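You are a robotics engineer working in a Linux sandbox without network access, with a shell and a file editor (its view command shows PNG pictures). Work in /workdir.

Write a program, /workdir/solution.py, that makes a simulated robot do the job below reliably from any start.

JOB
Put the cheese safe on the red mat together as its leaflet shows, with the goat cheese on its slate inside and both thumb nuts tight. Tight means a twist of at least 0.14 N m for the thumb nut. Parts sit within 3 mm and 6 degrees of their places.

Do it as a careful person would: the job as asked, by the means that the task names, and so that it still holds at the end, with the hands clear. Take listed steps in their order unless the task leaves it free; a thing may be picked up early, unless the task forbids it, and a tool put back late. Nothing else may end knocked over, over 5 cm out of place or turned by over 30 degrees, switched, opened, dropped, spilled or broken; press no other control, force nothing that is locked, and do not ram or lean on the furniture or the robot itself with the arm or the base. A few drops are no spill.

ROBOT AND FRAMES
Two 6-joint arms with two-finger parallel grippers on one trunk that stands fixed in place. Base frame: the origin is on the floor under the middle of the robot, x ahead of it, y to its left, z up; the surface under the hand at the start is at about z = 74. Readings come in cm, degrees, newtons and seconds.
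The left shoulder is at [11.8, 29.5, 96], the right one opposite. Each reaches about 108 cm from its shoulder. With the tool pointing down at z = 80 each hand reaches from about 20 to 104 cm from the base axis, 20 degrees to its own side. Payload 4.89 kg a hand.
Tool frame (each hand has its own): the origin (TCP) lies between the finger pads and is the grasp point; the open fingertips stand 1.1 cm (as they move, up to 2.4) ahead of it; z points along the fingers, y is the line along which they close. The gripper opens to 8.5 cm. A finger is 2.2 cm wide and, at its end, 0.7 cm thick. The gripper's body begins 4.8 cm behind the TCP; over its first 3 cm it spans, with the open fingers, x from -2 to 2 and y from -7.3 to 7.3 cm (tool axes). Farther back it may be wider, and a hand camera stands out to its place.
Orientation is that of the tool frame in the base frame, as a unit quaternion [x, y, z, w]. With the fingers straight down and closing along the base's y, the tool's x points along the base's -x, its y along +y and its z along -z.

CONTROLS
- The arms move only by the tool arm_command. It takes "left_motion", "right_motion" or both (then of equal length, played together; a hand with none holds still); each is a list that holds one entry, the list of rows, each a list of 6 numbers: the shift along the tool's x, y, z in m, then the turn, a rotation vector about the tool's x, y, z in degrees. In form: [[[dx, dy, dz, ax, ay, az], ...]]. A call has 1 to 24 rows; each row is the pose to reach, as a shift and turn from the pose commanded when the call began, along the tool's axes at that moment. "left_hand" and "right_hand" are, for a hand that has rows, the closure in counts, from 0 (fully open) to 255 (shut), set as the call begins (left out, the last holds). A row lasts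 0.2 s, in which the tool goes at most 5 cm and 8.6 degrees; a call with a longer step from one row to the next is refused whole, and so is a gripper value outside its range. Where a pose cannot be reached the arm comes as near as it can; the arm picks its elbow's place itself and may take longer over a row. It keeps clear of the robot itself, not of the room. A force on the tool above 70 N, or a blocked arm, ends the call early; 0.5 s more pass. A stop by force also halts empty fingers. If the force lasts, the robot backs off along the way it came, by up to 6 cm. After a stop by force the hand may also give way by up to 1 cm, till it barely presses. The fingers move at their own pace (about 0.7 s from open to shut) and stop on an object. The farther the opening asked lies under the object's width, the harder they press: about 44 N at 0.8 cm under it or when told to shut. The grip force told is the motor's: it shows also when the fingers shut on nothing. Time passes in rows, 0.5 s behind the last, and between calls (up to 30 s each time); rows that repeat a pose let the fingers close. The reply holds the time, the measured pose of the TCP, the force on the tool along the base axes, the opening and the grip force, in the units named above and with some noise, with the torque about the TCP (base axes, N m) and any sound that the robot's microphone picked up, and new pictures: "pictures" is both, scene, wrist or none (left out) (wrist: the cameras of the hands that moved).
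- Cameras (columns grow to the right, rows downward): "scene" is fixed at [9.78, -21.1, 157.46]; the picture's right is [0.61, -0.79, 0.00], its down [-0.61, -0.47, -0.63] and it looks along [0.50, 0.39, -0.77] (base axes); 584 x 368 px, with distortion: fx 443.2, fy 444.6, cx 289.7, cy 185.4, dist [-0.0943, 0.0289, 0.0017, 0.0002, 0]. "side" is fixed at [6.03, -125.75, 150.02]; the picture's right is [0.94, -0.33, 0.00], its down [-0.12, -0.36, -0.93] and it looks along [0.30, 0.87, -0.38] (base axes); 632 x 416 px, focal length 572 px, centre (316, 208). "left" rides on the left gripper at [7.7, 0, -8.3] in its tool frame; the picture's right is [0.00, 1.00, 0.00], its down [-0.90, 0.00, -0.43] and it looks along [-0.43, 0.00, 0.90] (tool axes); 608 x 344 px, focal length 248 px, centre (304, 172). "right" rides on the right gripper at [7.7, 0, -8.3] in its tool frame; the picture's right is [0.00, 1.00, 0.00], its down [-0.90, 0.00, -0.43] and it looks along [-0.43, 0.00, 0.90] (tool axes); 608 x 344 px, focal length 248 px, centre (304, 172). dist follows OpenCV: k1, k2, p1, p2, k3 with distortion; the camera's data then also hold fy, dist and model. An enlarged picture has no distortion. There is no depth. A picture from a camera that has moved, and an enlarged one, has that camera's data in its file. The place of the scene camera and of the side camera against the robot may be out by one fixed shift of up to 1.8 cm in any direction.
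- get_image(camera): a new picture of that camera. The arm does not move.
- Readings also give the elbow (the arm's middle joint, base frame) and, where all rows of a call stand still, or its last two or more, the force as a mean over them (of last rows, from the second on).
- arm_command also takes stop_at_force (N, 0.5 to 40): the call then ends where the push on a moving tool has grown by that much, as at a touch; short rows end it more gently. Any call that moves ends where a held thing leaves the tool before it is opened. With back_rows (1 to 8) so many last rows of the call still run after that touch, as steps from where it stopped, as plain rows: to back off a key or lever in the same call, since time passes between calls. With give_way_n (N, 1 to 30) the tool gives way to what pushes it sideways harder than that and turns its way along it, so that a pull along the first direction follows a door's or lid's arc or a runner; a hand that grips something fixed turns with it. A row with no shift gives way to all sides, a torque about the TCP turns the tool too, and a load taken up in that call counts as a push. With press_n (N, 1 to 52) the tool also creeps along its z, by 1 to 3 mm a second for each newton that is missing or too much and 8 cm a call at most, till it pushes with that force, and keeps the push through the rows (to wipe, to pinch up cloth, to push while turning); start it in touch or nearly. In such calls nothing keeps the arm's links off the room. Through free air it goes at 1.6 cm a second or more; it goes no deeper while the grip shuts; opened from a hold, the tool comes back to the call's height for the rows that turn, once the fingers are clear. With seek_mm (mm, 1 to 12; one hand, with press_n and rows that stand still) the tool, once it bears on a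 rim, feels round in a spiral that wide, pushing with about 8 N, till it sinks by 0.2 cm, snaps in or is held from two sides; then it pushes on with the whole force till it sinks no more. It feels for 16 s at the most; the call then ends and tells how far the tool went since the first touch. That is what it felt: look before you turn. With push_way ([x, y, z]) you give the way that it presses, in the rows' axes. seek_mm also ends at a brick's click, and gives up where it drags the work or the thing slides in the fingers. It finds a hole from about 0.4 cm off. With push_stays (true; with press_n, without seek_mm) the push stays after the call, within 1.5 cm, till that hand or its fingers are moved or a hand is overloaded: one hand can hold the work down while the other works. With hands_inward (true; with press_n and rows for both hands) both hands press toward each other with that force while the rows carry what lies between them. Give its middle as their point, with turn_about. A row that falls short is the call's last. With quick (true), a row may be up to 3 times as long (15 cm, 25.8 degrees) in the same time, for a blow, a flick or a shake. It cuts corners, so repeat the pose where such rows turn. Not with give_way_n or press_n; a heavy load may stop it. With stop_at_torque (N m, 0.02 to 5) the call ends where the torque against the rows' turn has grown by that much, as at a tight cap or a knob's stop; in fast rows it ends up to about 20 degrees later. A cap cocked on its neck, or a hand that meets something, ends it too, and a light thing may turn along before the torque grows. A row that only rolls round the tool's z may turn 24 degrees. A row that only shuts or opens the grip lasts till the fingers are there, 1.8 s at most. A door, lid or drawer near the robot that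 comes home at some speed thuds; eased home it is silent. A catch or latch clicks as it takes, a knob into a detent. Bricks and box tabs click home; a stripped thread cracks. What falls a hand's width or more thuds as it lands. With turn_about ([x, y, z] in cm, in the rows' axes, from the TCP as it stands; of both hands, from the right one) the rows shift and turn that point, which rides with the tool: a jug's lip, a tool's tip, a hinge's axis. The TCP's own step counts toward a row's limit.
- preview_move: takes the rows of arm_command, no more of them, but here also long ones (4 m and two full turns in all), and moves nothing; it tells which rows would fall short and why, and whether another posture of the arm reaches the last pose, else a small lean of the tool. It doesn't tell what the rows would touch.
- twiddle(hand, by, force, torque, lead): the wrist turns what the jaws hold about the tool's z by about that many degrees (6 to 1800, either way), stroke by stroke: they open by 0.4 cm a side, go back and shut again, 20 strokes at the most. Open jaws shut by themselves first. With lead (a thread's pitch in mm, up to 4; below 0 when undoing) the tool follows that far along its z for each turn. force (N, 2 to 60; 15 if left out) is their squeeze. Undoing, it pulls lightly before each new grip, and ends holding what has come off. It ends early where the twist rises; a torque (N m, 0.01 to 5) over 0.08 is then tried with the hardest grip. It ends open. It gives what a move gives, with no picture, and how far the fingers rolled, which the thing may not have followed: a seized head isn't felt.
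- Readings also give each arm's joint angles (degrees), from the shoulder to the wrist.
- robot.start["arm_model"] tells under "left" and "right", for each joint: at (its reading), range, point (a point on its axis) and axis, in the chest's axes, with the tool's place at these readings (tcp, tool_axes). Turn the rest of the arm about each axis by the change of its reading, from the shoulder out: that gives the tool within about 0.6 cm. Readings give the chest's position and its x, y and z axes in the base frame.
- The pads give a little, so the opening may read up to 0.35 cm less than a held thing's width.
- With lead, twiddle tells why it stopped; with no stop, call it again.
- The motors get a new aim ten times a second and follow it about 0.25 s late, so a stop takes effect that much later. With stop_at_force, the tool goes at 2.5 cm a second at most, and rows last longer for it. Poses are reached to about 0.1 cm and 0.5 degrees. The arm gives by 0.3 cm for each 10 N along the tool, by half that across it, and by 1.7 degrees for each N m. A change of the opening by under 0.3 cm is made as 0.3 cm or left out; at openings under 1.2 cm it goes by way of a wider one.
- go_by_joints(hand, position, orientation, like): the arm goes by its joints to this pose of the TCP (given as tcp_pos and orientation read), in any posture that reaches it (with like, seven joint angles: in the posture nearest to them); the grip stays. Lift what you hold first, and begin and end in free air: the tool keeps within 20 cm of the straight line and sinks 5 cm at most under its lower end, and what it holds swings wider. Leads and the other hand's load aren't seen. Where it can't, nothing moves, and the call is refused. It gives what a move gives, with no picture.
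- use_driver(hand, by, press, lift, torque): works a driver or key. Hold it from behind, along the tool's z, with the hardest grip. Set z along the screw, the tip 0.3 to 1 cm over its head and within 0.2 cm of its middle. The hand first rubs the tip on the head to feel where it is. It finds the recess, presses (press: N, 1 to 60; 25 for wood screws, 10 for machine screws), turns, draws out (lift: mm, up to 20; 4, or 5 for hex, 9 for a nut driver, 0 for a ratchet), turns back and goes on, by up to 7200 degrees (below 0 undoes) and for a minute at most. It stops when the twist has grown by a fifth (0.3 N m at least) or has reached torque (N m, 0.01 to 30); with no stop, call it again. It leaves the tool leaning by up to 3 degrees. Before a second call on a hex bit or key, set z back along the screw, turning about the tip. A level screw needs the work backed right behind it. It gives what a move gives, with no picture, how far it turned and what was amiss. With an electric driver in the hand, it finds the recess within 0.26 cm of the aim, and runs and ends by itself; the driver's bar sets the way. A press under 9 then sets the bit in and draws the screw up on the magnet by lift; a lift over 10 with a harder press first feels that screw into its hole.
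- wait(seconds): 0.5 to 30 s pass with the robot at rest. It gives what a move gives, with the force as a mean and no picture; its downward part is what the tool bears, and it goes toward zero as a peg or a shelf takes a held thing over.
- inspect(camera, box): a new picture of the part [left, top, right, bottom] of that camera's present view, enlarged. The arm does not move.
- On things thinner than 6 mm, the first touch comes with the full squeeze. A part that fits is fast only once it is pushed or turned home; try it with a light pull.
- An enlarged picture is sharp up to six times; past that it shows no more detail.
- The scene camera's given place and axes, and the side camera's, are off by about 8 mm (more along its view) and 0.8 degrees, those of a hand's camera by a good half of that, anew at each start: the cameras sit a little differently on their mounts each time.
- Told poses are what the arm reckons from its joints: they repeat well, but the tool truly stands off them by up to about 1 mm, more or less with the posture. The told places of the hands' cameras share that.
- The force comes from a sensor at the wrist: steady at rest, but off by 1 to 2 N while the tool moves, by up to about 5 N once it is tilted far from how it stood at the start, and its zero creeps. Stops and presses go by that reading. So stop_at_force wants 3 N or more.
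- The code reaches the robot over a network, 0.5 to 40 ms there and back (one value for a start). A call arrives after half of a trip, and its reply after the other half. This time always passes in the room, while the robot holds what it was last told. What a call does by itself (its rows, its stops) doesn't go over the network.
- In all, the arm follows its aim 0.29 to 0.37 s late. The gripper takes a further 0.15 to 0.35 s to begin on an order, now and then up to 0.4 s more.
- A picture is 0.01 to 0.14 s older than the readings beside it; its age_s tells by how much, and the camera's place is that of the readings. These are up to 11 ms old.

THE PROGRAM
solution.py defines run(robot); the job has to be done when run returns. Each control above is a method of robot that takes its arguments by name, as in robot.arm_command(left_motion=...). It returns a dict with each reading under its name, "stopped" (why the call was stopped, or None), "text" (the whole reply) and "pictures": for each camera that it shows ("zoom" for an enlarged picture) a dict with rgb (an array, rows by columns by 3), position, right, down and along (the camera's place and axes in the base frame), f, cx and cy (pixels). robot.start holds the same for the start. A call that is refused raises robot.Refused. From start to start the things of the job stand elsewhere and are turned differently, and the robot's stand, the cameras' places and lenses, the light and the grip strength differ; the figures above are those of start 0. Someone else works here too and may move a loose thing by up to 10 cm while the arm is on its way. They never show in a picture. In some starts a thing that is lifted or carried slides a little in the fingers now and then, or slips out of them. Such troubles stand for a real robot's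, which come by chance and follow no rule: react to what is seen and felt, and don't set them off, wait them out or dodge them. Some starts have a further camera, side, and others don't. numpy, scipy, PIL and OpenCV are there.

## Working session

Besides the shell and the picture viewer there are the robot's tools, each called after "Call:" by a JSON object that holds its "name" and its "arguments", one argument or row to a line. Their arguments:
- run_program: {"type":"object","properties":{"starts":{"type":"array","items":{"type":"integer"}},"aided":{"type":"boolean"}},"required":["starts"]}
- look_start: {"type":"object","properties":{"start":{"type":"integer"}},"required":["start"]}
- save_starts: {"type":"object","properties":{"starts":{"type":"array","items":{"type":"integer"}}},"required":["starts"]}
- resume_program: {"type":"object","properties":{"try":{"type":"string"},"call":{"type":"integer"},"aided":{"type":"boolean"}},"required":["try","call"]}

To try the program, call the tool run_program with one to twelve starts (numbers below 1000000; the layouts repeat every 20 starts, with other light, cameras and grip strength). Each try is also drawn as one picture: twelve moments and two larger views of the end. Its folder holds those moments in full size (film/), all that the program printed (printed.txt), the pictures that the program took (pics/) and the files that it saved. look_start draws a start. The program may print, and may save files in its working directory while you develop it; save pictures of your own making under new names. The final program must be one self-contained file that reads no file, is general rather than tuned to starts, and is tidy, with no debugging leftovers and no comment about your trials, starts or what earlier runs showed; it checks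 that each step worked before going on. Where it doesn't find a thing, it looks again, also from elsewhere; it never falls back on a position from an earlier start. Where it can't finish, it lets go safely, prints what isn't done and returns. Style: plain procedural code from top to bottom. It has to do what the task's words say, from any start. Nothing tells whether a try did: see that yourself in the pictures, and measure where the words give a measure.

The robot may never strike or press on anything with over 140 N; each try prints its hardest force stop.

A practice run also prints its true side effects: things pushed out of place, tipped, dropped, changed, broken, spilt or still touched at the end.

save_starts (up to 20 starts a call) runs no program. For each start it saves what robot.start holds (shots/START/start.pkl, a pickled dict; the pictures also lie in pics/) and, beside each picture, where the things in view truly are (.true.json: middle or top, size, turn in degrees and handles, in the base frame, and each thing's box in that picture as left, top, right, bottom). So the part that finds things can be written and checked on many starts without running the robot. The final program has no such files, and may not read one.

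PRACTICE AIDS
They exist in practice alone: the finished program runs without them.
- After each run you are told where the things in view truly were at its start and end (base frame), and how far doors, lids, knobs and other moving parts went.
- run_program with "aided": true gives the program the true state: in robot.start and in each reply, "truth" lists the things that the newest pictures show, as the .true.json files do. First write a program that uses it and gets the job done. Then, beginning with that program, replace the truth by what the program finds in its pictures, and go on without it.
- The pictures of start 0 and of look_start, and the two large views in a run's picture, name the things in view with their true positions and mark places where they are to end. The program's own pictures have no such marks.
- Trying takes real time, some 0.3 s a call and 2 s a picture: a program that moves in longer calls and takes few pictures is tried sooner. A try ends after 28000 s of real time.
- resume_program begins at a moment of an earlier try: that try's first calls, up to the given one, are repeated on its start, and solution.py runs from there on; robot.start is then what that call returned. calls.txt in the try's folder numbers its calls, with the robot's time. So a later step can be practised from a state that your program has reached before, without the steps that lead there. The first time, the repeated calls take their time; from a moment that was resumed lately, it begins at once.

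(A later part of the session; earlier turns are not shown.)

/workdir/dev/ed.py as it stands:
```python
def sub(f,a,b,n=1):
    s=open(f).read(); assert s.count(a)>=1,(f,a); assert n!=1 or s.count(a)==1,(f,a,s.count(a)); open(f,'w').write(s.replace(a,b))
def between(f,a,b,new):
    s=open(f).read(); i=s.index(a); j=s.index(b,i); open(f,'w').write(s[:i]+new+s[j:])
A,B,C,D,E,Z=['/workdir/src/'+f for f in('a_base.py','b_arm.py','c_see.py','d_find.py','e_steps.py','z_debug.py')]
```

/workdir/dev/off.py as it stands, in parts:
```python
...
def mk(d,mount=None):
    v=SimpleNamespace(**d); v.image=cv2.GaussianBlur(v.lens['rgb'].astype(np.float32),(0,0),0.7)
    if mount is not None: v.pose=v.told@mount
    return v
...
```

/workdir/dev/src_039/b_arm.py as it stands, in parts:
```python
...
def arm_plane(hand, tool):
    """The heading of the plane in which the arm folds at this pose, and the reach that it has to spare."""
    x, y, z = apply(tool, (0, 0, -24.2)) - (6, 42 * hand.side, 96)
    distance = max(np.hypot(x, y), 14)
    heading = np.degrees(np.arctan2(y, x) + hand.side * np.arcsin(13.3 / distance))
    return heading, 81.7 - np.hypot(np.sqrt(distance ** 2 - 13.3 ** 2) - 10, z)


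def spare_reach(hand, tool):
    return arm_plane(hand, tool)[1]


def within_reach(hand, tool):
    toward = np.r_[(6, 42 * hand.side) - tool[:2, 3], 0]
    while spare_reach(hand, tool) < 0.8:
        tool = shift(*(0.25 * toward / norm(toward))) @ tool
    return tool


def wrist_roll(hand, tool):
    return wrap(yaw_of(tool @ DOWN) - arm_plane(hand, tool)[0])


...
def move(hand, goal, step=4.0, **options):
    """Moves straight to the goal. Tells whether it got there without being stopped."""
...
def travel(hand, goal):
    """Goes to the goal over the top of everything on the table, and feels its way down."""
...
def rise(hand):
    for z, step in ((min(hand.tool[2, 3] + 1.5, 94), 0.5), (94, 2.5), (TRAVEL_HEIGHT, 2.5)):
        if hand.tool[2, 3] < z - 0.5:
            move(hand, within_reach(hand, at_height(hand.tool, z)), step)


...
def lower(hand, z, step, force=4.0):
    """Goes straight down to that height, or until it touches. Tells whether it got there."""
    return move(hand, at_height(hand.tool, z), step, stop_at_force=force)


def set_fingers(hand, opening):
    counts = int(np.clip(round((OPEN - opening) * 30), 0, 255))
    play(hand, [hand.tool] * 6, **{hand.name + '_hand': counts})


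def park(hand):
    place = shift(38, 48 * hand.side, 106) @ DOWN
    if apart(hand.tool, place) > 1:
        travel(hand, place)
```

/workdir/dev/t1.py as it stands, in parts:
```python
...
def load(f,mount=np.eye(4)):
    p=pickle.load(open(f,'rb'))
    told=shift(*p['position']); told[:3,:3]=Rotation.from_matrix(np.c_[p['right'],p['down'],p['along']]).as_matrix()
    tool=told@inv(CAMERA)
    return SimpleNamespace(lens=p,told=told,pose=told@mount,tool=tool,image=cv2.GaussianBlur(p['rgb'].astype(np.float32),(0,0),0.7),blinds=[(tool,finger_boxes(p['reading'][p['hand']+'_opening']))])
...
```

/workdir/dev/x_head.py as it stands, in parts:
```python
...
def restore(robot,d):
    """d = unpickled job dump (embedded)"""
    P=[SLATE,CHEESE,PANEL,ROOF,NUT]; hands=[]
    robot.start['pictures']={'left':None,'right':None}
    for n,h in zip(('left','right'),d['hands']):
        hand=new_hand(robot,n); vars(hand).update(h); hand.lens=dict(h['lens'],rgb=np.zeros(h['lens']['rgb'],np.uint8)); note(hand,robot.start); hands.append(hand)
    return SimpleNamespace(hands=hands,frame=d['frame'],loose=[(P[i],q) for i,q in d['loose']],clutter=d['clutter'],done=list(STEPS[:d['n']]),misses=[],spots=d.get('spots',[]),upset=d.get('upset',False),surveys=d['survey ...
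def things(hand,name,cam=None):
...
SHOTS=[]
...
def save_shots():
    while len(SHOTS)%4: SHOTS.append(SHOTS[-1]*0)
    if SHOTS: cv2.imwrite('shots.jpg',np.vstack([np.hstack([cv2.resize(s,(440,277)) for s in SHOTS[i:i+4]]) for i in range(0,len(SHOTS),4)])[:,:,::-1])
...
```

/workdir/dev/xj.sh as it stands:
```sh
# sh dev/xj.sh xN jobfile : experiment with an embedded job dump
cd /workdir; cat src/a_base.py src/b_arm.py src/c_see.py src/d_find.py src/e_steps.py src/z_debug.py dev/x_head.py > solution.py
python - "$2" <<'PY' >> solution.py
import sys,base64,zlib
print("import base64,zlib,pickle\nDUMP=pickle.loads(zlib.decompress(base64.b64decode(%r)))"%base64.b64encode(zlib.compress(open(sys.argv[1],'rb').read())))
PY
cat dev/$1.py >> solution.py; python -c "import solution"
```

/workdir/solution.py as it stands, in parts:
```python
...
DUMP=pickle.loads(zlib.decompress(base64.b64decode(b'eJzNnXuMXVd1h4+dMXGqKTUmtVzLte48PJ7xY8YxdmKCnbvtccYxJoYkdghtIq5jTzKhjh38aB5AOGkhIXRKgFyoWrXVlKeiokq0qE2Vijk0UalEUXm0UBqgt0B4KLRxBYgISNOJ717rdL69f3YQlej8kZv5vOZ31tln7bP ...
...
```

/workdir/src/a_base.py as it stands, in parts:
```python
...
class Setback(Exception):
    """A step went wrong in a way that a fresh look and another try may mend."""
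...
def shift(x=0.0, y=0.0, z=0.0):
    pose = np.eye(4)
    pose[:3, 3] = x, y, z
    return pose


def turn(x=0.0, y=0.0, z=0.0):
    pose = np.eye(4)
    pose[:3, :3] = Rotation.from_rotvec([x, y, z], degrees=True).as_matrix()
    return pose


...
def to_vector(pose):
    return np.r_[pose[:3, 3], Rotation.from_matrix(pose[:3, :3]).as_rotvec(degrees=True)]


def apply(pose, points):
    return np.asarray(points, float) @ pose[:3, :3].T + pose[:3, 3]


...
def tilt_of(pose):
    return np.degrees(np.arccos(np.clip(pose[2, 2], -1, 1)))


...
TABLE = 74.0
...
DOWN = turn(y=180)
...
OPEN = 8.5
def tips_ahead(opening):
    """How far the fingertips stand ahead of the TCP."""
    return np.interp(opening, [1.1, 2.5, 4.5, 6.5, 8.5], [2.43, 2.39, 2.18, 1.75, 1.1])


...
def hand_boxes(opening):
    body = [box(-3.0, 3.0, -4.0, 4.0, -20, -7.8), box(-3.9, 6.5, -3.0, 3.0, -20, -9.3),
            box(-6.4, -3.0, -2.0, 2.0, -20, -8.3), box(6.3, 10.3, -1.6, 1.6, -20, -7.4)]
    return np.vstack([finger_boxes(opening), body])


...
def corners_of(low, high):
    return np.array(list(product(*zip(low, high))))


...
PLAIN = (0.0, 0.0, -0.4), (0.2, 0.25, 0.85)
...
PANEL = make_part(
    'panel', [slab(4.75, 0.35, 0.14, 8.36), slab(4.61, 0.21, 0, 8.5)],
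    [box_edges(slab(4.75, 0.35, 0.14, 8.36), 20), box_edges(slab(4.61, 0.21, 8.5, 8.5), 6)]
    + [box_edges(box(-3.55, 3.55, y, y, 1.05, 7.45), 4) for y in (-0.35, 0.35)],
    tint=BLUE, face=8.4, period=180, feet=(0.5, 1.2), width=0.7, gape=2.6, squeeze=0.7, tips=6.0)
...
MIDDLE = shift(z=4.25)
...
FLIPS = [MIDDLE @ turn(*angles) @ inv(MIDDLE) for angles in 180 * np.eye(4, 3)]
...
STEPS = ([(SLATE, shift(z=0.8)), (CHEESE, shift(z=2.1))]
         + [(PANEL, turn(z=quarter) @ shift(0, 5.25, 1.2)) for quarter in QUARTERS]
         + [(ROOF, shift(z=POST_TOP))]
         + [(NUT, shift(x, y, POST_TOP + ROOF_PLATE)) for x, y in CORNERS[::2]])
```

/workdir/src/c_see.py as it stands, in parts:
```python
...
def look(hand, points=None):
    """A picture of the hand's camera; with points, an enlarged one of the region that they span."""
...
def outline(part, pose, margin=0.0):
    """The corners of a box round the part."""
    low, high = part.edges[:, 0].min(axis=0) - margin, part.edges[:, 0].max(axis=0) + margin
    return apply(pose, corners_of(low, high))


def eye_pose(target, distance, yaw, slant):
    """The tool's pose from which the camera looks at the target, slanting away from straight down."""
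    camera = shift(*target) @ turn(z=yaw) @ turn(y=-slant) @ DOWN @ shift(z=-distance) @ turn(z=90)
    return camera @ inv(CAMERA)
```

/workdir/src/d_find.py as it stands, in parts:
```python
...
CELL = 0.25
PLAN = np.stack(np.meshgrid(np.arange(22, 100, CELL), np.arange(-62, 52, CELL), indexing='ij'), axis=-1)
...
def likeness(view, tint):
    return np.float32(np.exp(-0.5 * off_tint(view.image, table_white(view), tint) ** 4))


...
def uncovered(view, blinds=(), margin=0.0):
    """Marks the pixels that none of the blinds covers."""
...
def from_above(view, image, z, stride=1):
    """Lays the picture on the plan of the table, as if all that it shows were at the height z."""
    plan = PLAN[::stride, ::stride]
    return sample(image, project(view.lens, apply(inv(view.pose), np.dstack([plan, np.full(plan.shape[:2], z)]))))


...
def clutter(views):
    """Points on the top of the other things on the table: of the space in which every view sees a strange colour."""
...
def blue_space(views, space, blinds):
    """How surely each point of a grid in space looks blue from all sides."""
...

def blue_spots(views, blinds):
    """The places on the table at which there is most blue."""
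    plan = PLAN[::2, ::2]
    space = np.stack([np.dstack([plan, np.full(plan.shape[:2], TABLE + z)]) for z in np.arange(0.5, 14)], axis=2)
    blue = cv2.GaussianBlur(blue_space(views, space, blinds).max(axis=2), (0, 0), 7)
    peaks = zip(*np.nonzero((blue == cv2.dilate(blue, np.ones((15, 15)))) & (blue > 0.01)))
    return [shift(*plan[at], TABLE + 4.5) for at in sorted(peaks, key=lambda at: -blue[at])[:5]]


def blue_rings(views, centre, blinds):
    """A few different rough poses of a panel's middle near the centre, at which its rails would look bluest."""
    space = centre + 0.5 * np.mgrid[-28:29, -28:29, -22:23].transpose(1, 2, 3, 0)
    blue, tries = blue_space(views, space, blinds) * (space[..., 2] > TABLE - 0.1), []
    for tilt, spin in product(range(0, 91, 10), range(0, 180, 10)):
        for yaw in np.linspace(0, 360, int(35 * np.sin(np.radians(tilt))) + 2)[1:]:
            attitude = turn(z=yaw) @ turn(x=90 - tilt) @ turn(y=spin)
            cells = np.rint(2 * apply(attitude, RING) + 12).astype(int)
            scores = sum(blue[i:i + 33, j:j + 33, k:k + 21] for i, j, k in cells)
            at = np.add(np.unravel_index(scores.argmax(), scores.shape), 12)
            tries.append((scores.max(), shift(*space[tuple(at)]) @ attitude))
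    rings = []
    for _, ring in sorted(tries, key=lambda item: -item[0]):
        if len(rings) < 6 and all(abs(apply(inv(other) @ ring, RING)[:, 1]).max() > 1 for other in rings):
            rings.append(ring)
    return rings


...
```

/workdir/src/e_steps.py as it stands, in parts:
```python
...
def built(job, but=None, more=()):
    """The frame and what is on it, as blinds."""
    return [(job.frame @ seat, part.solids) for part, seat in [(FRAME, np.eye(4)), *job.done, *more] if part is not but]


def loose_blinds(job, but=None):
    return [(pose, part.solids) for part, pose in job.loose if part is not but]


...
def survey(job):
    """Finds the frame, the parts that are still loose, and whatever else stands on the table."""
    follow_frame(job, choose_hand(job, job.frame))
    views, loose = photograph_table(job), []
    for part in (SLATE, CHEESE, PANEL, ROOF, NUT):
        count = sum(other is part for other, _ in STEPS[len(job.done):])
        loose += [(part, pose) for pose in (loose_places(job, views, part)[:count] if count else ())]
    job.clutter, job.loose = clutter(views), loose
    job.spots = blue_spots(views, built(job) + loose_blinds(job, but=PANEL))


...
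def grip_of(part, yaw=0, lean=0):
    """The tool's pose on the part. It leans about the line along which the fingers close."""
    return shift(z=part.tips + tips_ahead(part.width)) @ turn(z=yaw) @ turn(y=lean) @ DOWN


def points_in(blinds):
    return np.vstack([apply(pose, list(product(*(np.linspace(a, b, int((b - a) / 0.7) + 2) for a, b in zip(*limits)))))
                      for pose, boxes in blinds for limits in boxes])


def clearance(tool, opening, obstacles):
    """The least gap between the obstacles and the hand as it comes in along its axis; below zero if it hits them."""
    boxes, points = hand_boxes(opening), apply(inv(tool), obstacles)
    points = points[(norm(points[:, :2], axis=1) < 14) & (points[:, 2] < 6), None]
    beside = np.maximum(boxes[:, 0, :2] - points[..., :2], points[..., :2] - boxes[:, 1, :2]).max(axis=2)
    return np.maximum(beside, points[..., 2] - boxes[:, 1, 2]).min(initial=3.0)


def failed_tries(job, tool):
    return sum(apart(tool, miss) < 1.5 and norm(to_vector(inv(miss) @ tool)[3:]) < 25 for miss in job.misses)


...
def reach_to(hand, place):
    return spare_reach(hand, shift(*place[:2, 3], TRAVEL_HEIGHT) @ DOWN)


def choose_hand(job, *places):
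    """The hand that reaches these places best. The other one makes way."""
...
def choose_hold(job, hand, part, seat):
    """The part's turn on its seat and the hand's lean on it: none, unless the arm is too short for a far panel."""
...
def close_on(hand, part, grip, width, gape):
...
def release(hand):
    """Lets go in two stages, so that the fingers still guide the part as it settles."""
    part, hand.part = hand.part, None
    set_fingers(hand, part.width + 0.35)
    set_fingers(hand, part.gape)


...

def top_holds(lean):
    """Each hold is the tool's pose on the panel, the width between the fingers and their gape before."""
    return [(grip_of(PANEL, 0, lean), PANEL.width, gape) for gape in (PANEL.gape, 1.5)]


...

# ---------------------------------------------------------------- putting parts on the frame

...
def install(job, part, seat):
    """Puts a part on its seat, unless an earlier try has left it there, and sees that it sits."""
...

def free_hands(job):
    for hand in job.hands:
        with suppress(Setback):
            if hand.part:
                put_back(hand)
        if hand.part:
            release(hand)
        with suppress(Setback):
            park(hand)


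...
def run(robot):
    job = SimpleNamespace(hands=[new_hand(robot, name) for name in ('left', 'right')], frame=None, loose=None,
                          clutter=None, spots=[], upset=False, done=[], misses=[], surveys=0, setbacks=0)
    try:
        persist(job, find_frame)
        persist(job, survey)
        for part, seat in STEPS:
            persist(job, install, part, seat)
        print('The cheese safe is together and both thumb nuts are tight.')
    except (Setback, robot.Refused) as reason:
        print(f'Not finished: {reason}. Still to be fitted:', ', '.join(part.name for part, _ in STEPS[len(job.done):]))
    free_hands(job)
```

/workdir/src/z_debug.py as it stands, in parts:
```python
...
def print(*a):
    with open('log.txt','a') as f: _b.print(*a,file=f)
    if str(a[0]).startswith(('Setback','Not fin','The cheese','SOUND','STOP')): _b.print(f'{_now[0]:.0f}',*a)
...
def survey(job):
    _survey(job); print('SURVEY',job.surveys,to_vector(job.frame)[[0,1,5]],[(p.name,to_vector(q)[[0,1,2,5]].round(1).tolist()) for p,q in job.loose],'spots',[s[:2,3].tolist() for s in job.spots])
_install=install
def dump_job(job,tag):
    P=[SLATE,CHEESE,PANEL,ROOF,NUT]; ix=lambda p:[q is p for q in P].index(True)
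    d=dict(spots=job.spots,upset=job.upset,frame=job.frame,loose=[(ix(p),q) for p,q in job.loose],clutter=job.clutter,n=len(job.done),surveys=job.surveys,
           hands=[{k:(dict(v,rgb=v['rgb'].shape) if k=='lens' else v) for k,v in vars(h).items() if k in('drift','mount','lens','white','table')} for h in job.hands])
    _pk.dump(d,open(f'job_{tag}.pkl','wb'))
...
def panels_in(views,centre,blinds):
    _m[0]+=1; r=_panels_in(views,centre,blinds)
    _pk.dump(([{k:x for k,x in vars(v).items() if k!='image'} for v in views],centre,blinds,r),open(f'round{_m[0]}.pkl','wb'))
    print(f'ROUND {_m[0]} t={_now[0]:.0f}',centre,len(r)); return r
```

```bash
cd /workdir; cat > /tmp/e.py <<'EOF'
exec(open('dev/ed.py').read())
between(D,"def blue_spots(","def blue_rings(",'''def blue_spots(views, blinds):
    """The places on the table at which there is most blue."""
    plan = PLAN[16:-28:2, ::2]
    space = np.stack([np.dstack([plan, np.full(plan.shape[:2], TABLE + z)]) for z in np.arange(0.5, 14)], axis=2)
    blue = cv2.GaussianBlur(blue_space(views, space, blinds).max(axis=2), (0, 0), 7)
    peaks = zip(*np.nonzero((blue == cv2.dilate(blue, np.ones((15, 15)))) & (blue > 0.02)))
    peaks = sorted(peaks, key=lambda at: -blue[at])[:4]
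    print('spots', [(plan[at].tolist(), round(float(blue[at]), 3)) for at in peaks])
    return [shift(*plan[at], TABLE + 4.5) for at in peaks]


def clearing(views):
    """The place in front of the robot that has the most bare table round it."""
    bare, seen = cv2.split(sum(from_above(view, np.dstack([likeness(view, PLAIN) > 0.6, np.ones(view.image.shape[:2], bool)])
                                          * uncovered(view)[..., None], TABLE) for view in views))
    room = cv2.GaussianBlur(bare / (seen + 0.1), (0, 0), sigmaX=10 / CELL, sigmaY=5 / CELL)
    room *= (abs(PLAN - (42, 0)) < (6, 18)).all(axis=2)
    return shift(*PLAN[np.unravel_index(room.argmax(), room.shape)], TABLE + 4.5)


''')
sub(E,"""    job.spots = blue_spots(views, built(job) + loose_blinds(job, but=PANEL))
""","""    job.spots, job.clearing = blue_spots(views, built(job) + loose_blinds(job, but=PANEL)), clearing(views)
""")
sub(E,"spots=[], upset","spots=[], clearing=None, upset")
sub('dev/x_head.py',"misses=[],","misses=[],clearing=d.get('clearing'),")
sub(Z,"d=dict(spots=job.spots,","d=dict(clearing=job.clearing,spots=job.spots,")
sub(Z,"'spots',[s[:2,3].tolist() for s in job.spots]","'clearing',job.clearing[:2,3]")
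between(E,"def top_holds(","# ---------------------------------------------------------------- putting parts",'''# A hold is the tool's pose on the panel, the width between the fingers and their gape before. A side rail is held
# by its faces, or pinched across, with one fingertip in the window's recess.
TIPS = shift(z=tips_ahead(PANEL.width))
SIDE_HOLDS = [(shift(3.65, 0, z) @ turn(y=lean) @ DOWN @ inv(TIPS), PANEL.width, gape)
              for z in (3, 4.25, 5.5) for lean in (45, 55, 70, 90) for gape in (PANEL.gape, 1.4)]
PINCHES = [(shift(4.15, 0, z) @ turn(x=-90) @ DOWN @ turn(z=roll) @ inv(TIPS), 1.2, 2.4)
           for z in (4.25, 3, 5.5) for roll in (-90, 90)]


def top_holds(lean):
    return [(grip_of(PANEL, 0, lean), PANEL.width, gape) for gape in (PANEL.gape, 1.5)]


def panels_at(job, hand, spot):
    """Looks at a spot from all round. Gives the poses of the panels there."""
    set_fingers(hand, OPEN)
    views, heading = [], arm_plane(hand, spot @ DOWN)[0]
    for roll in (-135, -45, 45, 135):
        with suppress(Setback):
            travel(hand, within_reach(hand, eye_pose(spot[:3, 3], 31, heading + roll, 32)))
        views.append(look(hand, apply(spot, corners_of((-9, -9, -4.5), (9, 9, 4.5)))))
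    return panels_in(views, spot[:3, 3], built(job) + loose_blinds(job, but=PANEL))


def things_around(job, panel, panels):
    """Points in all that stands on the table, but for this panel."""
    things = np.vstack([job.clutter - (0, 0, z) for z in range(0, 14, 2)])
    things = things[(things[:, 2] > TABLE) & (abs(apply(inv(panel @ MIDDLE), things)) > (5.5, 1.2, 5)).any(axis=1)]
    others = [(other, PANEL.solids[:1]) for other in panels if other is not panel]
    return np.vstack([things, points_in(built(job) + loose_blinds(job) + others)])


def strain(hand, tool):
    """How awkward a pose is for the arm."""
    tilt, roll = tilt_of(tool @ DOWN), abs(wrist_roll(hand, tool))
    return (tilt / 70) ** 2 + (roll / 300) ** 2 + 100 * (tilt > 66 or roll > 160 or spare_reach(hand, tool) < 1)


def best_hold(job, hand, panels, holds):
    """The hold on one of the panels that leaves the hand most room and strains it least."""
    best = SimpleNamespace(merit=-50, goal=None)
    for panel in panels:
        things = things_around(job, panel, panels)
        for flip, (grip, width, gape) in product(FLIPS, holds):
            tool = panel @ flip @ grip
            merit = 0.1 * gape - strain(hand, tool) - failed_tries(job, tool) - 0.1 * abs((grip @ TIPS)[2, 3] - 4.25)
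            if merit + 0.8 > best.merit:
                way = [tool] + [shift(z=z) @ tool @ shift(z=-3) for z in (2, 5)]
                lowest = min(apply(tool, corners_of(*limits))[:, 2].min() for limits in hand_boxes(gape)[6:])
                merit += min(0.8, lowest - TABLE - 1.6, *(clearance(pose, gape, things) for pose in way))
                if merit > best.merit:
                    best = SimpleNamespace(merit=merit, goal=tool, grip=grip, width=width, gape=gape, things=things)
    print('hold', hand.name, round(best.merit, 2), *([] if best.goal is None else
          [to_vector(best.goal @ DOWN), to_vector(best.grip @ TIPS @ DOWN), best.width, best.gape]))
    return best


def take_hold(job, hand, hold):
    """Comes in along the fingers and shuts them. A pinching fingertip is first set down on the gauze."""
    if hold.goal is None:
        raise Setback('there is no way to take hold of the panel')
    job.misses.append(hold.goal)
    set_fingers(hand, hold.gape)
    travel(hand, hold.goal @ shift(z=-3.2))
    try:
        if move(hand, hold.goal @ shift(z=-0.3), 0.2, stop_at_force=3.5) and hold.width > PANEL.width:
            move(hand, hold.goal @ shift(z=0.3), 0.04, stop_at_force=3.5)
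        elif (inv(hold.goal) @ hand.tool)[2, 3] < -0.45:
            raise Setback('the hand met something on its way to the panel')
        close_on(hand, PANEL, hold.grip @ shift(z=-0.3 * (hold.width == PANEL.width)), hold.width, hold.gape)
    except Setback:
        back_away(hand)
        raise
    job.misses.pop()


def back_away(hand):
    move(hand, hand.tool @ shift(z=-4), 0.5)
    rise(hand)


def lay_flat(job, hand, things):
    """Carries the panel to the clearing, no higher than it must, and leaves it lying with its length along x."""
    rests = [turn(x=90)] + [turn(x=tip) @ turn(y=spin) for tip in (-30, 30) for spin in (0, 90)]
    panel = min((job.clearing @ rest @ inv(MIDDLE) @ flip for rest in rests for flip in FLIPS),
                key=lambda pose: strain(hand, pose @ inv(hand.grip)))
    goal = shift(z=hand.table - outline(PANEL, panel)[:, 2].min()) @ panel @ inv(hand.grip)
    way = np.linspace(hand.tool[:2, 3], goal[:2, 3], 12)
    height = things[norm(things[:, None, :2] - way, axis=2).min(axis=1) < 11, 2].max(initial=TABLE + 2) - TABLE + 2.5
    print('lay flat', height, to_vector(goal @ DOWN))
    move(hand, shift(z=1.5) @ hand.tool, 0.5)
    move(hand, shift(z=height - 1.5) @ hand.tool, 2.5)
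    move(hand, shift(z=height) @ goal, 3.0)
    lower(hand, goal[2, 3] + 0.15, 0.4)
    release(hand)
    back_away(hand)


def tip_up(job, taker, lean):
    """The other hand pinches the panel in the clearing and tips it up, so that the taker gets its top rail."""
    giver = next(hand for hand in job.hands if hand is not taker)
    park(taker)
    lying = [panel @ flip for panel in panels_at(job, giver, job.clearing) for flip in FLIPS]
    lying = [panel for panel in lying if panel[2, 1] > 0.97 and panel[1, 2] * giver.side < -0.8]
    if not lying:
        raise Setback('the panel does not lie where it was put')
    grip, width, gape = PINCHES[0]
    take_hold(job, giver, SimpleNamespace(goal=lying[0] @ grip, grip=grip, width=width, gape=gape))
    raised = shift(z=1.2) @ lying[0] @ turn(x=-45)
    move(giver, shift(z=1.2) @ giver.tool, 0.4)
    if not move(giver, raised @ grip, 0.5):
        raise Setback('the panel could not be tipped up')
    take_hold(job, taker, best_hold(job, taker, [raised], top_holds(lean)))
    release(giver)
    back_away(giver)
    park(giver)


def fetch_upset_panel(job, seat):
    """Like fetch, for panels that may no longer stand upright in their holder."""
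    job.loose = [item for item in job.loose if item[0] is not PANEL]
    spots = list(job.spots)
    while spots:
        spot = spots.pop(0)
        hand = choose_hand(job, spot, job.frame @ seat)
        panels = panels_at(job, hand, spot)
        if not panels:
            continue
        turned, lean = choose_hold(job, hand, PANEL, seat)
        top, side = (best_hold(job, hand, panels, holds) for holds in (top_holds(lean), SIDE_HOLDS + PINCHES))
        if top.merit > min(side.merit, -0.4):
            take_hold(job, hand, top)
        else:
            take_hold(job, hand, side)
            lay_flat(job, hand, side.things)
            if side.width == PANEL.width:
                spots.insert(0, job.clearing)
                continue
            hand = max(job.hands, key=lambda h: reach_to(h, job.frame @ seat))
            turned, lean = choose_hold(job, hand, PANEL, seat)
            tip_up(job, hand, lean)
        rise(hand)
        return hand, turned
    raise Setback('no panel is to be seen')


''')
sub(E,"""def free_hands(job):
    for hand in job.hands:""","""def free_hands(job):
    for hand in sorted(job.hands, key=lambda h: h.part is not None):""")
sub(E,"    set_fingers(hand, part.width + 0.35)\n","    set_fingers(hand, max(part.width, hand.opening) + 0.35)\n")
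EOF
python /tmp/e.py; cat > dev/x13.py <<'EOF'
def run(robot):
    job=restore(robot,DUMP); job.upset=True
    survey(job)
    try:
        for part,seat in STEPS[len(job.done):6]:
            job.setbacks=0
            for k in range(3):
                try:
                    if k: survey(job)
                    install(job,part,seat); break
                except Setback as e: print('Setback:',e); job.setbacks+=1; free_hands(job)
    finally: save_shots()
    free_hands(job)
_take=take_hold
def take_hold(job,hand,hold):
    try: _take(job,hand,hold)
    finally: SHOTS.append(hand.robot.get_image(camera='scene')['pictures']['scene']['rgb']); print('  took',_now[0],hand.reply[hand.name+'_joint angles'],hand.opening)
EOF
sh dev/xj.sh x13 runs/039_start56/job_5_608.5.pkl; python - <<'EOF'
exec(open('/workdir/dev/off.py').read())
g=shift(4.15,0,4.25)@turn(x=-90)@DOWN
for r in(-90,90): print(r,(g@turn(z=r))[:3,:3])
print((turn(x=90))[:3,:3],(turn(x=90)@turn(x=-45))[:3,:3])
EOF
```

```text
-90 [[-0. -1.  0.]
 [-0. -0. -1.]
 [ 1. -0. -0.]]
90 [[-0.  1.  0.]
 [ 0.  0. -1.]
 [-1. -0. -0.]]
[[ 1.  0.  0.]
 [ 0.  0. -1.]
 [ 0.  1.  0.]] [[ 1.     0.     0.   ]
 [ 0.     0.707 -0.707]
 [ 0.     0.707  0.707]]
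```

```bash
cd /workdir; sed -i 's/PINCHES\[0\]/PINCHES[1]/' src/e_steps.py; sh dev/xj.sh x13 runs/039_start56/job_5_608.5.pkl
```

```text
(no output)
```

Call:
{"name": "resume_program", "arguments": {
  "try": "039_start56",
  "call": 320
}}

```text
start 56: the program crashed; ended at 701 s after 34 calls; force stops 0; side effects: cs panel0 is still touched; picture: runs/048_start56/film.png
truly, at the start (base frame, cm): cheese safe frame middle [83.7, 1.4, 79.7], turned -2.0 degrees; cheese slate middle [79.1, -19.7, 74.6], turned 36.0 degrees; goat cheese box middle [83.5, -30.0, 75.4], turned -137.0 degrees; gauze panel middle [55.0, 10.3, 78.7], turned -85.0 degrees; gauze panel middle [59.2, 10.7, 78.7], turned -85.0 degrees; gauze panel middle [63.4, 11.1, 78.7], turned -85.0 degrees; gauze panel middle [67.5, 11.5, 78.7], turned -85.0 degrees; cheese safe roof middle [61.9, -17.5, 75.6], turned 48.0 degrees; thumb nut middle [74.4, 13.4, 74.8], turned -3.0 degrees; thumb nut middle [71.4, -2.3, 74.8], turned -89.0 degrees; small valve middle [66.0, 35.0, 77.7], turned -125.0 degrees; grinder spring middle [69.0, -33.5, 75.0], turned -90.0 degrees; grinder body middle [79.0, -38.5, 78.3], turned -90.0 degrees; grinding cone middle [67.0, -40.0, 74.9], turned -90.0 degrees; control knob middle [66.0, 28.7, 74.9], turned -30.0 degrees; small valve middle [72.0, 35.0, 77.7], turned -40.0 degrees
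truly, at the end (base frame, cm): cheese safe frame middle [83.7, 1.3, 79.7], turned -3.0 degrees; cheese slate middle [83.7, 1.4, 75.4], turned 87.0 degrees; goat cheese box middle [83.8, 1.3, 77.5], turned -59.0 degrees; gauze panel middle [48.1, 28.8, 74.4], turned 95.0 degrees; gauze panel middle [84.0, 6.6, 79.4], turned -3.0 degrees; gauze panel middle [83.4, -3.9, 79.4], turned 178.0 degrees; gauze panel middle [88.9, 1.1, 79.4], turned -93.0 degrees; cheese safe roof middle [61.9, -17.5, 75.6], turned 48.0 degrees; thumb nut middle [74.4, 13.4, 74.8], turned -3.0 degrees; thumb nut middle [71.4, -2.3, 74.8], turned -89.0 degrees; small valve middle [66.0, 35.0, 77.7], turned -125.0 degrees; control knob middle [66.0, 28.7, 74.9], turned -30.0 degrees; short valve holder middle [69.0, 35.0, 74.8], turned -90.0 degrees; small valve middle [72.0, 35.0, 77.7], turned -40.0 degrees; control knob middle [72.5, 28.7, 74.9], turned -130.0 degrees; panel holder middle [61.3, 10.9, 74.8], turned -85.0 degrees
Traceback (most recent call last):
  File "solution.py", line 1402, in run
    install(job,part,seat); break
    ~~~~~~~^^^^^^^^^^^^^^^
  File "solution.py", line 1343, in install
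    dump_job(job,f'{len(job.done)}_{_now[0]:.1f}'); return _install(job,*a)
                                                           ~~~~~~~~^^^^^^^^
  File "solution.py", line 1248, in install
    elif not sits(job, fetch_and_put(job, part, seat), part, seat, highest):
                       ~~~~~~~~~~~~~^^^^^^^^^^^^^^^^^
  File "solution.py", line 1216, in fetch_and_put
    hand, seat = fetch_upset_panel(job, seat) if part is PANEL and job.upset else fetch(job, part, seat)
                 ~~~~~~~~~~~~~~~~~^^^^^^^^^^^
  File "solution.py", line 1092, in fetch_upset_panel
    lay_flat(job, hand, side.things)
    ~~~~~~~~^^^^^^^^^^^^^^^^^^^^^^^^
  File "solution.py", line 1383, in lay_flat
    item=[i for i in job.loose if i[0] is PANEL][0]; job.loose=[i for i in job.loose if i is not item]
         ~~~~~~~~~~~~~~~~~~~~~~~~~~~~~~~~~~~~~~~^^^
IndexError: list index out of range
```

```bash
cd /workdir; cut -c1-230 runs/048_start56/log.txt | head -50
```

```text
  [001 t=613 frame 0.87/0.87 n=180 [ 83.59   1.37  74.01   0.    -0.   177.38]]
spots [([48.0, 27.5], 0.319), ([63.0, 40.5], 0.095), ([92.5, -9.0], 0.091), ([32.0, -38.0], 0.082)]
SURVEY 5 [ 83.59   1.37 177.38] [('panel', [47.2, 29.0, 74.5, 3.6]), ('roof', [61.8, -17.5, 74.0, 47.4]), ('thumb nut', [71.2, -2.2, 74.0, 0.0]), ('thumb nut', [74.2, 13.2, 74.0, 0.0])] clearing [ 45.75 -11.  ]
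  panel [48.04 28.9  74.4  66.39 73.5  72.95] [0.87 0.83 0.83 0.82 0.86 0.84]
ROUND 1 t=664 [48.  27.5 78.5] 1
hold left -50
hold left 1.04 [47.65 33.05 76.8  -0.38  0.07  5.44] [  4.15   0.     4.25 -69.28 -69.28 -69.28] 1.2 2.4
  took 700.5 [-6.4, 18.5, 0.0, 135.6, 153.6, 89.6, -1.1] 1.16
```

```bash
cd /workdir; sed -i 's/def lay_flat/def topple/' dev/x_head.py; sed -i 's/lay_flat/topple/g' dev/x15.py; sh dev/xj.sh x13 runs/039_start56/job_5_608.5.pkl
```

```text
(no output)
```

Call:
{"name": "resume_program", "arguments": {
  "try": "039_start56",
  "call": 320
}}

```text
start 56: the program ran to its end; ended at 1221 s after 249 calls; force stops 0; side effects: none; picture: runs/049_start56/film.png
truly, at the start (base frame, cm): cheese safe frame middle [83.7, 1.4, 79.7], turned -2.0 degrees; cheese slate middle [79.1, -19.7, 74.6], turned 36.0 degrees; goat cheese box middle [83.5, -30.0, 75.4], turned -137.0 degrees; gauze panel middle [55.0, 10.3, 78.7], turned -85.0 degrees; gauze panel middle [59.2, 10.7, 78.7], turned -85.0 degrees; gauze panel middle [63.4, 11.1, 78.7], turned -85.0 degrees; gauze panel middle [67.5, 11.5, 78.7], turned -85.0 degrees; cheese safe roof middle [61.9, -17.5, 75.6], turned 48.0 degrees; thumb nut middle [74.4, 13.4, 74.8], turned -3.0 degrees; thumb nut middle [71.4, -2.3, 74.8], turned -89.0 degrees; small valve middle [66.0, 35.0, 77.7], turned -125.0 degrees; grinder spring middle [69.0, -33.5, 75.0], turned -90.0 degrees; grinder body middle [79.0, -38.5, 78.3], turned -90.0 degrees; grinding cone middle [67.0, -40.0, 74.9], turned -90.0 degrees; control knob middle [66.0, 28.7, 74.9], turned -30.0 degrees; small valve middle [72.0, 35.0, 77.7], turned -40.0 degrees
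truly, at the end (base frame, cm): cheese safe frame middle [83.7, 1.3, 79.7], turned -3.0 degrees; cheese slate middle [83.7, 1.4, 75.4], turned 87.0 degrees; goat cheese box middle [83.8, 1.3, 77.5], turned -59.0 degrees; gauze panel middle [78.4, 1.6, 79.4], turned -93.0 degrees; gauze panel middle [84.0, 6.6, 79.4], turned -3.0 degrees; gauze panel middle [83.4, -3.9, 79.4], turned 178.0 degrees; gauze panel middle [88.9, 1.1, 79.4], turned -93.0 degrees; cheese safe roof middle [61.9, -17.5, 75.6], turned 48.0 degrees; thumb nut middle [74.4, 13.4, 74.8], turned -3.0 degrees; thumb nut middle [71.4, -2.3, 74.8], turned -89.0 degrees; small valve middle [66.0, 35.0, 77.7], turned -125.0 degrees; grinding cone middle [67.0, -40.0, 74.9], turned -90.0 degrees; grinding ring middle [67.0, -60.0, 74.9], turned -90.0 degrees
792 Setback: the fingers did not close on the panel
925 SOUND 924.6 thud
925 STOP 924.6 stopped in row 5 (left hand): the held thing left the tool; the commanded pose is now the measured one [41.15, -17.7, 92.69]
925 Setback: the panel slipped out of the fingers
```

```bash
cd /workdir; cut -c1-230 runs/049_start56/log.txt | sed -n '8,60p'
```

```text
  took 701.0 [-6.1, 18.6, 0.0, 135.1, 152.8, 90.1, -0.5] 1.16
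lay flat 5.5 [ 49.9  -10.75  76.79   0.    -0.   -90.  ]
  panel [  45.68  -10.85   74.44   -0.51 -127.43 -127.03] [0.86 0.87 0.87 0.93 0.87 0.92]
ROUND 2 t=746 [ 45.75 -10.75  78.5 ] 1
  took 792.2 [25.0, 0.4, 0.0, 114.9, 114.8, 90.1, -64.9] 2.39
Setback: the fingers did not close on the panel
  [002 t=800 frame 0.81/0.81 n=163 [ 83.58   1.36  74.01   0.    -0.   177.32]]
spots [([53.5, -6.0], 0.25), ([92.5, -9.0], 0.087), ([32.0, -38.0], 0.058), ([71.0, -47.0], 0.057)]
SURVEY 6 [ 83.58   1.36 177.32] [('panel', [54.8, -4.0, 74.5, 3.6]), ('roof', [61.8, -17.5, 74.0, 47.4]), ('thumb nut', [71.2, -2.2, 74.0, 0.0]), ('thumb nut', [74.2, 13.2, 74.0, 0.0])] clearing [ 45.25 -17.75]
  [003 t=846 frame 0.90/0.90 n=579 [ 83.56   1.36  74.01   0.04  -0.01 177.39]]
  [004 t=846 panel 0.28/0.23 n=197 [78.28  1.61 75.56 -0.1  -0.3  87.51]]
sits panel [-0.    0.05  0.35 -0.28 -0.12  0.12] 0.28
  [005 t=857 frame 0.88/0.88 n=501 [ 83.58   1.34  74.01   0.03  -0.01 177.38]]
  [006 t=857 panel 0.37/0.29 n=193 [78.04  1.68 75.1   0.09 -0.12 84.34]]
sits panel [ 0.08  0.3  -0.12 -0.04 -0.13 -3.03] 0.37
  panel [53.48 -5.28 74.35 89.64  3.19  2.54] [0.86 0.83 0.86 0.83 0.85 0.83]
ROUND 3 t=879 [53.5 -6.  78.5] 1
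hold left -50
hold left 1.01 [ 49.36  -5.53  76.81  -0.58   0.06 -86.35] [  4.15   0.     4.25 -69.28  69.28  69.28] 1.2 2.4
  took 917.0 [35.5, 37.9, 0.0, 98.9, 136.7, 89.5, -50.7] 1.16
lay flat 17.5 [ 41.1  -17.75  76.79  -0.    -0.   -90.  ]
SOUND 924.6 thud
STOP 924.6 stopped in row 5 (left hand): the held thing left the tool; the commanded pose is now the measured one [41.15, -17.7, 92.69]
Setback: the panel slipped out of the fingers
  [007 t=936 frame 0.85/0.84 n=185 [ 83.55   1.3   74.01   0.    -0.   177.36]]
spots [([45.0, -18.5], 0.282), ([92.5, -7.0], 0.178), ([65.0, 27.0], 0.122), ([71.0, -48.5], 0.085)]
SURVEY 7 [ 83.55   1.3  177.36] [('panel', [46.0, -23.2, 74.5, 0.0]), ('roof', [61.8, -17.5, 74.0, 47.4]), ('thumb nut', [71.2, -2.2, 74.0, 0.0]), ('thumb nut', [74.5, 13.2, 74.0, 0.0])] clearing [44.75 17.75]
  [008 t=978 frame 0.91/0.91 n=498 [ 83.56   1.35  74.02   0.03  -0.02 177.26]]
  [009 t=978 panel 0.31/0.30 n=150 [78.52  1.92 75.   -0.22  0.02 84.34]]
sits panel [ 0.35 -0.18 -0.22 -0.15  0.16 -2.92] 0.31
  [010 t=989 frame 0.89/0.89 n=461 [ 83.57   1.34  74.     0.02  -0.02 177.33]]
  [011 t=989 panel 0.33/0.31 n=224 [78.34  1.56 75.58  0.12  0.12 87.8 ]]
sits panel [-0.02 -0.03  0.38  0.14  0.01  0.47] 0.33
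  panel [ 44.61 -17.72  74.36   2.04 126.34 127.37] [0.85 0.84 0.85 0.85 0.88 0.86]
ROUND 4 t=1012 [ 45.  -18.5  78.5] 1
hold left -50
hold left 1.02 [ 48.78 -17.84  76.75  -0.03   0.76 -91.33] [  4.15   0.     4.25 -69.28 -69.28 -69.28] 1.2 2.4
  took 1050.2 [43.9, 47.6, 0.0, 79.5, 126.4, 89.9, -47.8] 1.16
lay flat 4.5 [ 48.9   17.75  76.79   0.    -0.   -90.  ]
  panel [ 44.7   17.58  74.38  -0.08 127.53 126.9 ] [0.86 0.88 0.86 0.88 0.86 0.86]
ROUND 5 t=1094 [44.75 17.75 78.5 ] 1
  took 1130.1 [48.9, 42.6, 0.0, 89.5, 131.8, 90.4, -40.9] 1.16
hold left 0.46 [ 44.69  19.32  81.53 -45.28  -0.08  -0.06] [ 0.  0.  6.  0. -0.  0.] 0.7 2.6
  took 1153.0 [-12.3, 15.8, 0.0, 141.2, 145.1, 46.1, -17.1] 0.69
  [012 t=1182 panel 0.94/0.94 n=141 [ 78.33   1.57  86.8    0.04  -0.21 -92.79]]
in hand [ 0.03  0.04 -0.15  0.18 -0.26 -0.13] 0.94
  [013 t=1182 frame 0.92/0.92 n=329 [ 83.57   1.35  74.     0.05   0.01 177.38]]
lowered True [-0.01 -0.03  9.09 -0.44 -0.27 -0.1 ]
lowered True [ 0.01  0.02  7.93 -0.44 -0.27 -0.1 ]
lowered True [ 0.    0.    0.47 -0.44 -0.27 -0.1 ]
lowered False [ 0.    0.01  0.04 -0.36 -0.18 -0.1 ]
  [014 t=1215 frame 0.89/0.89 n=558 [ 83.58   1.37  74.01   0.03  -0.01 177.38]]
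  [015 t=1215 panel 0.75/0.74 n=191 [78.32  1.67 75.28  0.07  0.05 87.43]]
```

```bash
cd /workdir; cat > dev/p5.py <<'EOF'
exec(open('/workdir/dev/off.py').read())
ims=[]
for f in sys.argv[1:]:
    vs,F,n=pickle.load(open(f,'rb')); vs=[mk(d) for d in vs]; C=clutter(vs)
    tot=sum(from_above(v,np.dstack([v.image,np.ones(v.image.shape[:2],np.float32)])*uncovered(v)[...,None],TABLE) for v in vs); im=(tot[...,:3]/(tot[...,3:]+1e-3)).clip(0,255).astype(np.uint8).copy()
    for x,y,z in C: im[int((x-22)/CELL),int((y+62)/CELL)]=(0,255,0) if z<80 else (0,0,255) if z<85 else (255,0,255)
    ims.append(im[::-1,::-1])
cv2.imwrite('/tmp/a.jpg',np.vstack([np.hstack(ims)[:,:,::-1],cv2.resize(cv2.imread('runs/049_start56/shots.jpg')[277:,:880],(456*len(ims),int(277*456*len(ims)/880)))]))
EOF
python dev/p5.py runs/049_start56/survey6.pkl runs/039_start59/survey2.pkl runs/036_start44/survey2.pkl
```

```text
(no output)
```

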